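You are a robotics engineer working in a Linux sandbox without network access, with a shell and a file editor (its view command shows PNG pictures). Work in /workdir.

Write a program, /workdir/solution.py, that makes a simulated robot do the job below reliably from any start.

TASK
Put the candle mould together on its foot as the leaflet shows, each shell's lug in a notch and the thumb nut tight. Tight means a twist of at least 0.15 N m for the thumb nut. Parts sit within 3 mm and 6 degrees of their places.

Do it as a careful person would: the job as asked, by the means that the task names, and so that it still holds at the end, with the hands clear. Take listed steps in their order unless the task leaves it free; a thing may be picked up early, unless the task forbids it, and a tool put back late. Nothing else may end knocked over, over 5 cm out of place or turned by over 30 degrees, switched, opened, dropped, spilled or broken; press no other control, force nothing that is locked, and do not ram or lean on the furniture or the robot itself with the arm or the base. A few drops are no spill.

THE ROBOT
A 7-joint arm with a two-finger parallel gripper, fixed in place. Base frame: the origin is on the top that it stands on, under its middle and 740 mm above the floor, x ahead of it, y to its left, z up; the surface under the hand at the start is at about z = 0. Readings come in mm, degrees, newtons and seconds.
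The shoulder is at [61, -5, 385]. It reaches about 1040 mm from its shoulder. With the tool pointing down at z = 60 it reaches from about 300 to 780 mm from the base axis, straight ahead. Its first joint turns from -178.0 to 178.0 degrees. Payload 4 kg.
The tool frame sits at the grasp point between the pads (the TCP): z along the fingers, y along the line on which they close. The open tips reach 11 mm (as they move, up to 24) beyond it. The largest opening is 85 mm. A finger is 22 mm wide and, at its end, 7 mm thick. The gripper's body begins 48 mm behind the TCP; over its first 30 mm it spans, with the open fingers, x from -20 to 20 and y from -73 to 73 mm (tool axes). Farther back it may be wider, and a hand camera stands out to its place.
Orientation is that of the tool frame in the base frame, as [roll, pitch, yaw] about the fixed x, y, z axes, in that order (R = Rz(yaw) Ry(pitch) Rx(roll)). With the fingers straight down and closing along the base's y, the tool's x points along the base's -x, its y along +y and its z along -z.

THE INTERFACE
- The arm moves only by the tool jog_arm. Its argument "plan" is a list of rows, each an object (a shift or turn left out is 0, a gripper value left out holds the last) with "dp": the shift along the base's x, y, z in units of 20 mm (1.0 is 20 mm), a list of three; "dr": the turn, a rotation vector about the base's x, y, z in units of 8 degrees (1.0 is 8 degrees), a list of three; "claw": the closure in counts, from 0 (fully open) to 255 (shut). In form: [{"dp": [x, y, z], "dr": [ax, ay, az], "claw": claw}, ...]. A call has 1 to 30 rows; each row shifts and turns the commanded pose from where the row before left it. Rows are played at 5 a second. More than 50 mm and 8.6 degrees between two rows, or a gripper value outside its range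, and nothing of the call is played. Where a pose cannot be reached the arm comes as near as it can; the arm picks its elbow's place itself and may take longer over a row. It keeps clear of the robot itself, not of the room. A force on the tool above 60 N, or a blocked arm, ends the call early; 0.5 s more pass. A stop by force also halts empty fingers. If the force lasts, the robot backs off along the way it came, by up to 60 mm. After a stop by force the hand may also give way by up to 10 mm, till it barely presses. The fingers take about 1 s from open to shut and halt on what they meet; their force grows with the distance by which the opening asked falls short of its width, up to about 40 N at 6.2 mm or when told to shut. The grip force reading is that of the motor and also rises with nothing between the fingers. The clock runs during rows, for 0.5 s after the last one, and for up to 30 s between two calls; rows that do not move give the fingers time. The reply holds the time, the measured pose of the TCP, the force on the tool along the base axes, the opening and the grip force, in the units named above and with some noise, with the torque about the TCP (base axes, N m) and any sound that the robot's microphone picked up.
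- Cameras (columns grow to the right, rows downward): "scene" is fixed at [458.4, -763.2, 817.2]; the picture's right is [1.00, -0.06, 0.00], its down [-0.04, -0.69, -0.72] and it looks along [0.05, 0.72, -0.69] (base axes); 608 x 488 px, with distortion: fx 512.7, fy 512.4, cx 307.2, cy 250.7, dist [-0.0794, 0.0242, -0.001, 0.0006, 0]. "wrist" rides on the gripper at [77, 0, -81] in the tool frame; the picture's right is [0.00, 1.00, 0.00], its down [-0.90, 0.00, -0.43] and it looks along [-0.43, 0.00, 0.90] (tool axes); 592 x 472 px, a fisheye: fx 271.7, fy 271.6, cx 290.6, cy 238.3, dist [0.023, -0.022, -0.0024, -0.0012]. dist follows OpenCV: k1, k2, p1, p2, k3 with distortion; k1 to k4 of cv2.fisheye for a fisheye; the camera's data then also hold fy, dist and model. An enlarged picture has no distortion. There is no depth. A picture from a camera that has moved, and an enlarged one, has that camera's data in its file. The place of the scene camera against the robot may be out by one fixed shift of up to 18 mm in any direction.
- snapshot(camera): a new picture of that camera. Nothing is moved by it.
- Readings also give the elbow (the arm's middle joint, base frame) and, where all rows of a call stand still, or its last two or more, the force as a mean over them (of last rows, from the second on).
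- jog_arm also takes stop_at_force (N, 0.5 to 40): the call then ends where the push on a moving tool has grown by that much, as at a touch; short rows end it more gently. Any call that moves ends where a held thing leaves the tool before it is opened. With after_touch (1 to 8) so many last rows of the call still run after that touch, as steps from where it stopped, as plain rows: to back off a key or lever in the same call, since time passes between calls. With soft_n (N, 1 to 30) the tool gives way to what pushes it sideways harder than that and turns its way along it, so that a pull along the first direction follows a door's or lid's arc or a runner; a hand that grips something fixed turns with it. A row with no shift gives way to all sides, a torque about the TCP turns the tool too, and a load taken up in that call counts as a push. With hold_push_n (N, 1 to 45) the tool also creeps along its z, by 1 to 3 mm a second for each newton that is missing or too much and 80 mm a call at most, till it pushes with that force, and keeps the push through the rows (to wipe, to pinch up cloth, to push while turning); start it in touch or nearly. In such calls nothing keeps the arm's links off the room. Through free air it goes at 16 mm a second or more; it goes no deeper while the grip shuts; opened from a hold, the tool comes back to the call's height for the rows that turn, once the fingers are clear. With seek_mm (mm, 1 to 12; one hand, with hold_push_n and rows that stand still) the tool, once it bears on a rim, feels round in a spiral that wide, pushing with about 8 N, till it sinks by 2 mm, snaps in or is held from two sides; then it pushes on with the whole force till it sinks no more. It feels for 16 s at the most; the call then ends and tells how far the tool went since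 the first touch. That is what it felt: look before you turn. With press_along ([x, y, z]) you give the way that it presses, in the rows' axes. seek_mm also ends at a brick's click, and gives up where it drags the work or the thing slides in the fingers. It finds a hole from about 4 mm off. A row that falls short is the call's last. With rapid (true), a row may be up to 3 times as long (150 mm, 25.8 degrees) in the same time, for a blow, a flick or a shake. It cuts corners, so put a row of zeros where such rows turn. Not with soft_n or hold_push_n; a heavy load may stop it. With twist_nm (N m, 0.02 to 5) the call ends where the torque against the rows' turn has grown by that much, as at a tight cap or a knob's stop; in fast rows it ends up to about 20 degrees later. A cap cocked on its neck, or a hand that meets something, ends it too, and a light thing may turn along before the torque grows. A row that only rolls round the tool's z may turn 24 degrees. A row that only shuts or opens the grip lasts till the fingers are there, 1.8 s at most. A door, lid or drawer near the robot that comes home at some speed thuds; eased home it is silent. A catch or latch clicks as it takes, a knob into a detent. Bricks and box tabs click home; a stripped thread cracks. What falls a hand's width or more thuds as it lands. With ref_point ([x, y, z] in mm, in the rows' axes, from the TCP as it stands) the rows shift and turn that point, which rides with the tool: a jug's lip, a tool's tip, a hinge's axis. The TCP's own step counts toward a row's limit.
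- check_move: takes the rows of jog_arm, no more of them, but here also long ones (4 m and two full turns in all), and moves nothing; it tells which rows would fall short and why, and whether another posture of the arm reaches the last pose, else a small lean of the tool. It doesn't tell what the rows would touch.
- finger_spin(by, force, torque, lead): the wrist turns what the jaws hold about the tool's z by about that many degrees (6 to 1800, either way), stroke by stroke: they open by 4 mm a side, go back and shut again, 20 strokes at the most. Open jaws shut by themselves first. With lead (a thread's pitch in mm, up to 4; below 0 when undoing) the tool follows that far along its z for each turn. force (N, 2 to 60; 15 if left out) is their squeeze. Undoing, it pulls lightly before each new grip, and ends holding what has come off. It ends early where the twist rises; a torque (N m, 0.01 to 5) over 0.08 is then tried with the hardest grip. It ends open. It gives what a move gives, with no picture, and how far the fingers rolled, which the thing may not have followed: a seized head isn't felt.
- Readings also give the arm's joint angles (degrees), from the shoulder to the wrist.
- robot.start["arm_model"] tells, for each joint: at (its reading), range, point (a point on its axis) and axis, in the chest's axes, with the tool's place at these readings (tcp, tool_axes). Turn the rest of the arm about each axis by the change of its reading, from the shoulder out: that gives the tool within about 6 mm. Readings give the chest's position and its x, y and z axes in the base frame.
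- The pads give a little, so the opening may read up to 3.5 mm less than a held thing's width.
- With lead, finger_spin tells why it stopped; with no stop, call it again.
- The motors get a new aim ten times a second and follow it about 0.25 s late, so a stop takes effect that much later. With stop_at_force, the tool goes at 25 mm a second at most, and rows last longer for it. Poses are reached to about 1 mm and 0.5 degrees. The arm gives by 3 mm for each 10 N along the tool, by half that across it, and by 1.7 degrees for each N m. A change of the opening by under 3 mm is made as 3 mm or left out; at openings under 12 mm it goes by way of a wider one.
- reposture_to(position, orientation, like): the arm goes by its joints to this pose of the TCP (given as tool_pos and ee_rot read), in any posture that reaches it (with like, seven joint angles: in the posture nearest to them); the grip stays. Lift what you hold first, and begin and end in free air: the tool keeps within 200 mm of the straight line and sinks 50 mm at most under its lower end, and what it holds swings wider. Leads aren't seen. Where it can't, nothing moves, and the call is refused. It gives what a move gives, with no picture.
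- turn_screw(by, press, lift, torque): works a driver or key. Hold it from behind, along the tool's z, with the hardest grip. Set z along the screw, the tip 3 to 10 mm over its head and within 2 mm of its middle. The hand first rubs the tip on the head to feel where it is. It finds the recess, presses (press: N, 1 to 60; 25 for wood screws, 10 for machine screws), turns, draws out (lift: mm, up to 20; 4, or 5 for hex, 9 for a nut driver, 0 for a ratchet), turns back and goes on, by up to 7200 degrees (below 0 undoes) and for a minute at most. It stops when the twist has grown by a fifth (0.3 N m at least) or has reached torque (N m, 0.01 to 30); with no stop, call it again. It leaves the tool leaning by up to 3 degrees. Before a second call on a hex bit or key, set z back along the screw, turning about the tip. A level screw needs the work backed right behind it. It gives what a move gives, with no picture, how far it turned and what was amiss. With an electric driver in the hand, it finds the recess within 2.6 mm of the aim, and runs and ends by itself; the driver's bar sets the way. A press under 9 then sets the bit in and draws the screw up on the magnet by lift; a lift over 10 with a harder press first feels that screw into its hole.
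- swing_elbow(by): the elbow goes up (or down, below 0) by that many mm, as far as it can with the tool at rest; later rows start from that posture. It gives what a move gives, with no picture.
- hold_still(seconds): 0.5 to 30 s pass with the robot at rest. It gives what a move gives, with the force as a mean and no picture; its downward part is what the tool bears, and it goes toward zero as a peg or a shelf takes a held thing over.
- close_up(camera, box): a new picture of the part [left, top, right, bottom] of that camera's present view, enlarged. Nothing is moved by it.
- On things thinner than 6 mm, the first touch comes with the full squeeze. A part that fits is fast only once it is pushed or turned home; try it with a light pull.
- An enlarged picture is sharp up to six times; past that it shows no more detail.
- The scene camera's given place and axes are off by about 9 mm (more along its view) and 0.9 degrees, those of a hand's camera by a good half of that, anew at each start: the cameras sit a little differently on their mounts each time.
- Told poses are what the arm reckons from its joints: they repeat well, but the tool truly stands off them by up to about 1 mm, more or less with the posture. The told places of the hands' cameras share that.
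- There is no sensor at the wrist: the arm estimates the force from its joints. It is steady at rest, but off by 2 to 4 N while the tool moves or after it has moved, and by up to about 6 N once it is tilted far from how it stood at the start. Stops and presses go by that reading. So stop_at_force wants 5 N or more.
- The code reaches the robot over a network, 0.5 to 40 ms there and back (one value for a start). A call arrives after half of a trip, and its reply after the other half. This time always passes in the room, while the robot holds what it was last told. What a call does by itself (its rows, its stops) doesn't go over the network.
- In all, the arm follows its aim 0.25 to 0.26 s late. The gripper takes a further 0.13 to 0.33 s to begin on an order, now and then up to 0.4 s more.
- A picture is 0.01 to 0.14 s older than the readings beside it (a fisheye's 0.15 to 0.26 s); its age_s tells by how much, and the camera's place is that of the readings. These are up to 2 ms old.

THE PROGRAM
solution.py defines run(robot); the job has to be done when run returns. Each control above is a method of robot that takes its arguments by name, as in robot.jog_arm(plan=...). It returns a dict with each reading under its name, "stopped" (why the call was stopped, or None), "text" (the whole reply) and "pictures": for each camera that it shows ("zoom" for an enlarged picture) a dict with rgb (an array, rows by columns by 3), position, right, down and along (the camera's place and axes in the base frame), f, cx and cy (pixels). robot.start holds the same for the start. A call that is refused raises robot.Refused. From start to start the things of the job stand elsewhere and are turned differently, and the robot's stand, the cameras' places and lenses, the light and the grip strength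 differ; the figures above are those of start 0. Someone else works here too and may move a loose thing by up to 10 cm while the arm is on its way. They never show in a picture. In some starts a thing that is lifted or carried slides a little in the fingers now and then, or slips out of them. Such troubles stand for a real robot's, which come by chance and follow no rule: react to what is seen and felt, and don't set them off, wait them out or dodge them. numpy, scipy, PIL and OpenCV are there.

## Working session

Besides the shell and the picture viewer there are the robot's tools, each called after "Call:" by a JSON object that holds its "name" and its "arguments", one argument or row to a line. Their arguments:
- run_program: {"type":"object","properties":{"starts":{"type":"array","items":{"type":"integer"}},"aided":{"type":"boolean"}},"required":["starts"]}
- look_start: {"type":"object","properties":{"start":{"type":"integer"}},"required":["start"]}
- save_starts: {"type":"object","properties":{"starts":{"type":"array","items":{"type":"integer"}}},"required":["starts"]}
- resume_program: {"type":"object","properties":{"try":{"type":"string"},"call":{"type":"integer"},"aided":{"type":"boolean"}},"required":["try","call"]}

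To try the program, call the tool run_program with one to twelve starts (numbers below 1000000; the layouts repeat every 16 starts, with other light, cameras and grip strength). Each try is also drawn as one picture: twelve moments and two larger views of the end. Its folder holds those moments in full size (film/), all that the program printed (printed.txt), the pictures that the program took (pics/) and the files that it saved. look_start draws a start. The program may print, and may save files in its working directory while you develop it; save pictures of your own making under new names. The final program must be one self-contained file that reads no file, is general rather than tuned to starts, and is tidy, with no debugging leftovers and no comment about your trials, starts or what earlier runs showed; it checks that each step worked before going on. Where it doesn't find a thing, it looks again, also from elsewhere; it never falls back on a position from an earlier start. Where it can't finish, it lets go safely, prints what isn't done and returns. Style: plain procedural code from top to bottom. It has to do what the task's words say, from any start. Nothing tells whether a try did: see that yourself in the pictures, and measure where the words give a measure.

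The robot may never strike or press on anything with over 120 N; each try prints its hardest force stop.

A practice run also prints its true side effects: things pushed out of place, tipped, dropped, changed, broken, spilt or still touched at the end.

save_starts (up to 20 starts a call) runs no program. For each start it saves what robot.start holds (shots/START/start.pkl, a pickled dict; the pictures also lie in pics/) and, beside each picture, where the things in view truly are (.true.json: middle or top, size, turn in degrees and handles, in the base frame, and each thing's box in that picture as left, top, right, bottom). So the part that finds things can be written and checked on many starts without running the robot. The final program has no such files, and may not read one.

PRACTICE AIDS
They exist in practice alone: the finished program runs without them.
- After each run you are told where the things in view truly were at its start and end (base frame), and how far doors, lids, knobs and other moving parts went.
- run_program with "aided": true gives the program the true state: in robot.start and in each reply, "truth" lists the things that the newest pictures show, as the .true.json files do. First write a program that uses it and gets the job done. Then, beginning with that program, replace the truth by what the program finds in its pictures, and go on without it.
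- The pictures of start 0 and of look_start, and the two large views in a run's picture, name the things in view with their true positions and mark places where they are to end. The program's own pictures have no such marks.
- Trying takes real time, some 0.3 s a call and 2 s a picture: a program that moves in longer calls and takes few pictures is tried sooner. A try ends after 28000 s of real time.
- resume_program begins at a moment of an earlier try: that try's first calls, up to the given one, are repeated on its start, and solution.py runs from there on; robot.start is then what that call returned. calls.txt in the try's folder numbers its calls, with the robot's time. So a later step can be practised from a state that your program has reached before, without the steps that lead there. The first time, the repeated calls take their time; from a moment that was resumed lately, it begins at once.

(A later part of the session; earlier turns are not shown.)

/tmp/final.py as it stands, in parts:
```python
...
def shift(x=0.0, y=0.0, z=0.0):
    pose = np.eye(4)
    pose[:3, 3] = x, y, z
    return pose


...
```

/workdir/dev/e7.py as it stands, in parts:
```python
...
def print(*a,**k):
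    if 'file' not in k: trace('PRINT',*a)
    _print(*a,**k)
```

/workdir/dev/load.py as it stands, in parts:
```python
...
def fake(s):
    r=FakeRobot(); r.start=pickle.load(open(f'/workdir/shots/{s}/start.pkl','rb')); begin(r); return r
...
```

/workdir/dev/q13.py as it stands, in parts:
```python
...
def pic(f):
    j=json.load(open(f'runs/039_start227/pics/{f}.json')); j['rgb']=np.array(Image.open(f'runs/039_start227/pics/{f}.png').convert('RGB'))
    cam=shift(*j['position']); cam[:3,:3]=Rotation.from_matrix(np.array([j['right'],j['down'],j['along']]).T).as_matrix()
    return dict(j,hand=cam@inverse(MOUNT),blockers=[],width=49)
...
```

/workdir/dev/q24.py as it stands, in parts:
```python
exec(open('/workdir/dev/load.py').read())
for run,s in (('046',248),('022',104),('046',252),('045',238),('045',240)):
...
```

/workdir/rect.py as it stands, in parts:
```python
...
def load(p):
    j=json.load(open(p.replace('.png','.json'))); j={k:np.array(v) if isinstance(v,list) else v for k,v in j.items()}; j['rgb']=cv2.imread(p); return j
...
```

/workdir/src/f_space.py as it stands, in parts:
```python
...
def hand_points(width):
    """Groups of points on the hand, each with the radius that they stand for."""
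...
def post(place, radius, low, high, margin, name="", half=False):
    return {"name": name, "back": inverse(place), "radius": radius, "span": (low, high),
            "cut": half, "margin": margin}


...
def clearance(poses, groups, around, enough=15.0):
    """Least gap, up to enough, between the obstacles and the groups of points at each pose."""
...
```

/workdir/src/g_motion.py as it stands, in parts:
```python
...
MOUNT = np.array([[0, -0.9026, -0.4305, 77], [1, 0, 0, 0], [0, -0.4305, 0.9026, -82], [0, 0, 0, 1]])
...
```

View /workdir/runs/048_start272/film.png

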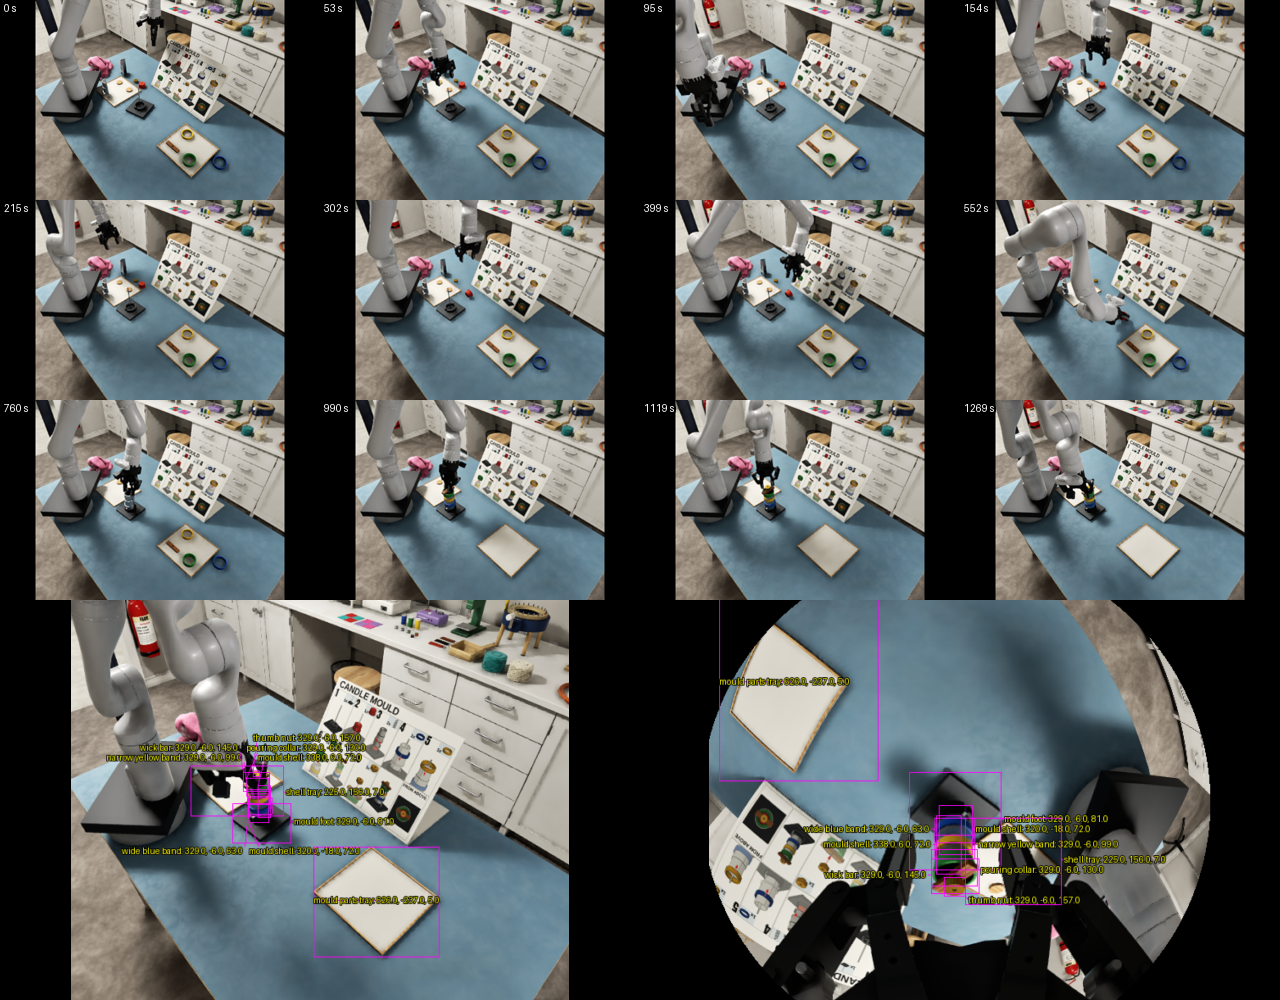

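View /workdir/runs/048_start273/film.png

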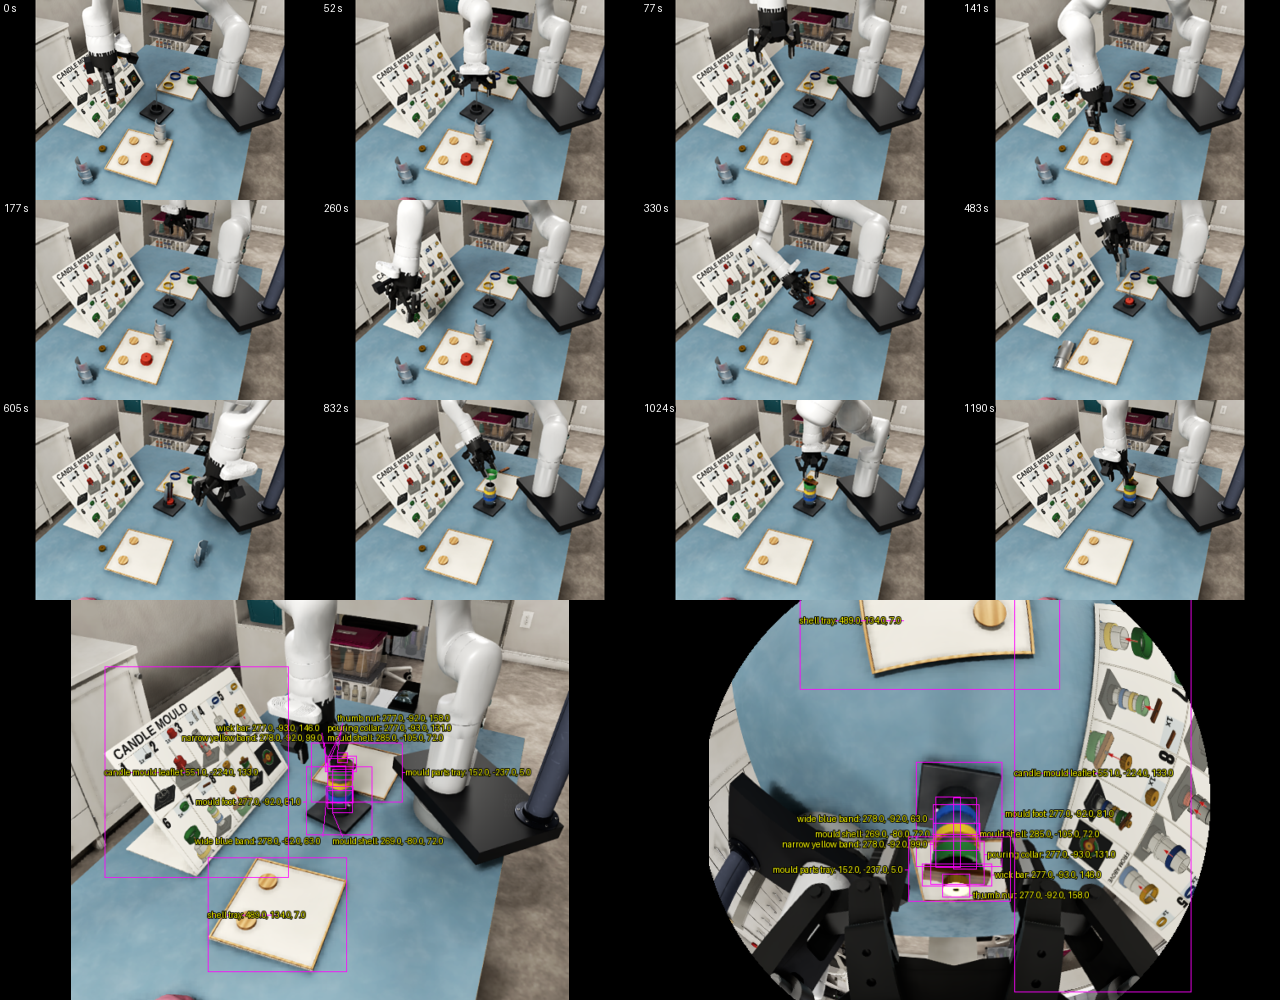

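```bash
cd /workdir; cat > dev/q25.py <<'EOF'
exec(open('/workdir/dev/load.py').read())
import glob
F={261:(288,-84),262:(328,-95),263:(280,188),264:(548,199),265:(366,-87),266:(324,-77),267:(312,-44),268:(374,12),269:(365,-89),270:(334,-38),271:(441,-114),272:(329,-6),273:(277,-92),274:(327,29),275:(322,211),276:(413,5)}
fake(0)
for s,xy in F.items():
    d=glob.glob(f'/workdir/runs/04[78]_start{s}')[0]
    f=sorted(glob.glob(d+'/pics/*zoom*.json'),key=lambda p:int(p.split('/')[-1].split('_')[0]))[-1]
    w=f.replace('zoom','wrist')
    j=json.load(open(f)); 
    js=sorted(glob.glob(d+'/pics/*wrist*.json'),key=lambda p:int(p.split('/')[-1].split('_')[0]))
    k=json.load(open(js[-1]))
    cam=shift(*k['position']); cam[:3,:3]=np.array([k['right'],k['down'],k['along']]).T
    hand=cam@inverse(MOUNT)
    tail=[l.split()[-1] for l in open(d+'/calls.txt').read().strip().split('\n')[-4:]]
    body=[post(shift(*xy),36,0,165,0)]
    print(s,js[-1].split('/')[-1],f.split('/')[-1],np.round(np.array(j['position'])-k['position']),hand[:3,3].round(),'gap',clearance(hand[None],hand_points(50),body,300.).round(),tail)
EOF
python3 dev/q25.py
```

```text
261 022_wrist.json 577_zoom.json [ 605.  219. -180.] [-233. -415.  390.] gap [300.] ['jog_arm', 'reposture_to', 'hold_still', 'close_up']
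262 492_wrist.json 552_zoom.json [ 189. -677.   10.] [360. 331. 267.] gap [300.] ['jog_arm', 'reposture_to', 'hold_still', 'close_up']
263 435_wrist.json 568_zoom.json [214. 318.  18.] [ 167. -259.  254.] gap [300.] ['jog_arm', 'reposture_to', 'hold_still', 'close_up']
264 588_wrist.json 648_zoom.json [-167. -299.   18.] [500. 341. 255.] gap [113.] ['jog_arm', 'reposture_to', 'hold_still', 'close_up']
265 533_wrist.json 596_zoom.json [-104. -575.   19.] [441. 299. 254.] gap [300.] ['jog_arm', 'reposture_to', 'hold_still', 'close_up']
266 022_wrist.json 515_zoom.json [ 413.  141. -147.] [-233. -416.  390.] gap [300.] ['jog_arm', 'reposture_to', 'hold_still', 'close_up']
267 420_wrist.json 639_zoom.json [218. -35. -69.] [  94. -286.  329.] gap [275.] ['jog_arm', 'reposture_to', 'hold_still', 'close_up']
268 060_wrist.json 590_zoom.json [ 488.  226. -153.] [-234. -416.  390.] gap [300.] ['jog_arm', 'reposture_to', 'hold_still', 'close_up']
269 023_wrist.json 528_zoom.json [ 406.  134. -139.] [ -89. -467.  390.] gap [300.] ['jog_arm', 'reposture_to', 'hold_still', 'close_up']
270 022_wrist.json 531_zoom.json [ 397.  175. -142.] [-234. -416.  390.] gap [300.] ['jog_arm', 'reposture_to', 'hold_still', 'close_up']
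271 274_wrist.json 577_zoom.json [-113. -534.   18.] [401. 132. 255.] gap [189.] ['jog_arm', 'reposture_to', 'hold_still', 'close_up']
272 331_wrist.json 720_zoom.json [-227. -279.   16.] [504. -56. 252.] gap [130.] ['jog_arm', 'reposture_to', 'hold_still', 'close_up']
273 352_wrist.json 626_zoom.json [  53. -316.   -8.] [323. 282. 257.] gap [300.] ['reposture_to', 'reposture_to', 'hold_still', 'close_up']
274 489_wrist.json 548_zoom.json [-262. -547.   15.] [518. 385. 258.] gap [300.] ['jog_arm', 'reposture_to', 'hold_still', 'close_up']
275 524_wrist.json 583_zoom.json [ 236. -637.   19.] [ 77. 621. 274.] gap [300.] ['jog_arm', 'reposture_to', 'hold_still', 'close_up']
276 022_wrist.json 529_zoom.json [ 187. -682. -146.] [ 47. 474. 389.] gap [300.] ['jog_arm', 'reposture_to', 'hold_still', 'close_up']
```

```bash
cd /workdir; sed -i 's/k=json.load(open(js\[-1\]))/k=j/' dev/q25.py; python3 dev/q25.py | sed 's/.*zoom.json//' | cut -c1-70
```

```text
 [0. 0. 0.] [ 379. -162.  224.] gap [82.] ['jog_arm', 'reposture_to', 
 [0. 0. 0.] [ 407. -217.  247.] gap [116.] ['jog_arm', 'reposture_to',
 [0. 0. 0.] [343.  39. 255.] gap [133.] ['jog_arm', 'reposture_to', 'h
 [0. 0. 0.] [467.  67. 257.] gap [129.] ['jog_arm', 'reposture_to', 'h
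 [0. 0. 0.] [ 403. -239.  256.] gap [130.] ['jog_arm', 'reposture_to',
 [0. 0. 0.] [ 278. -215.  258.] gap [121.] ['jog_arm', 'reposture_to',
 [0. 0. 0.] [ 361. -190.  256.] gap [127.] ['jog_arm', 'reposture_to',
 [0. 0. 0.] [ 344. -129.  251.] gap [117.] ['jog_arm', 'reposture_to',
 [0. 0. 0.] [ 288. -227.  265.] gap [136.] ['jog_arm', 'reposture_to',
 [0. 0. 0.] [ 269. -184.  262.] gap [135.] ['jog_arm', 'reposture_to',
 [0. 0. 0.] [ 400. -268.  257.] gap [132.] ['jog_arm', 'reposture_to',
 [0. 0. 0.] [ 327. -159.  251.] gap [124.] ['jog_arm', 'reposture_to',
 [0. 0. 0.] [362. -10. 233.] gap [86.] ['reposture_to', 'reposture_to'
 [0. 0. 0.] [ 339. -123.  257.] gap [127.] ['jog_arm', 'reposture_to',
 [0. 0. 0.] [385.  66. 262.] gap [134.] ['jog_arm', 'reposture_to', 'h
 [0. 0. 0.] [ 344. -145.  258.] gap [137.] ['jog_arm', 'reposture_to',
```

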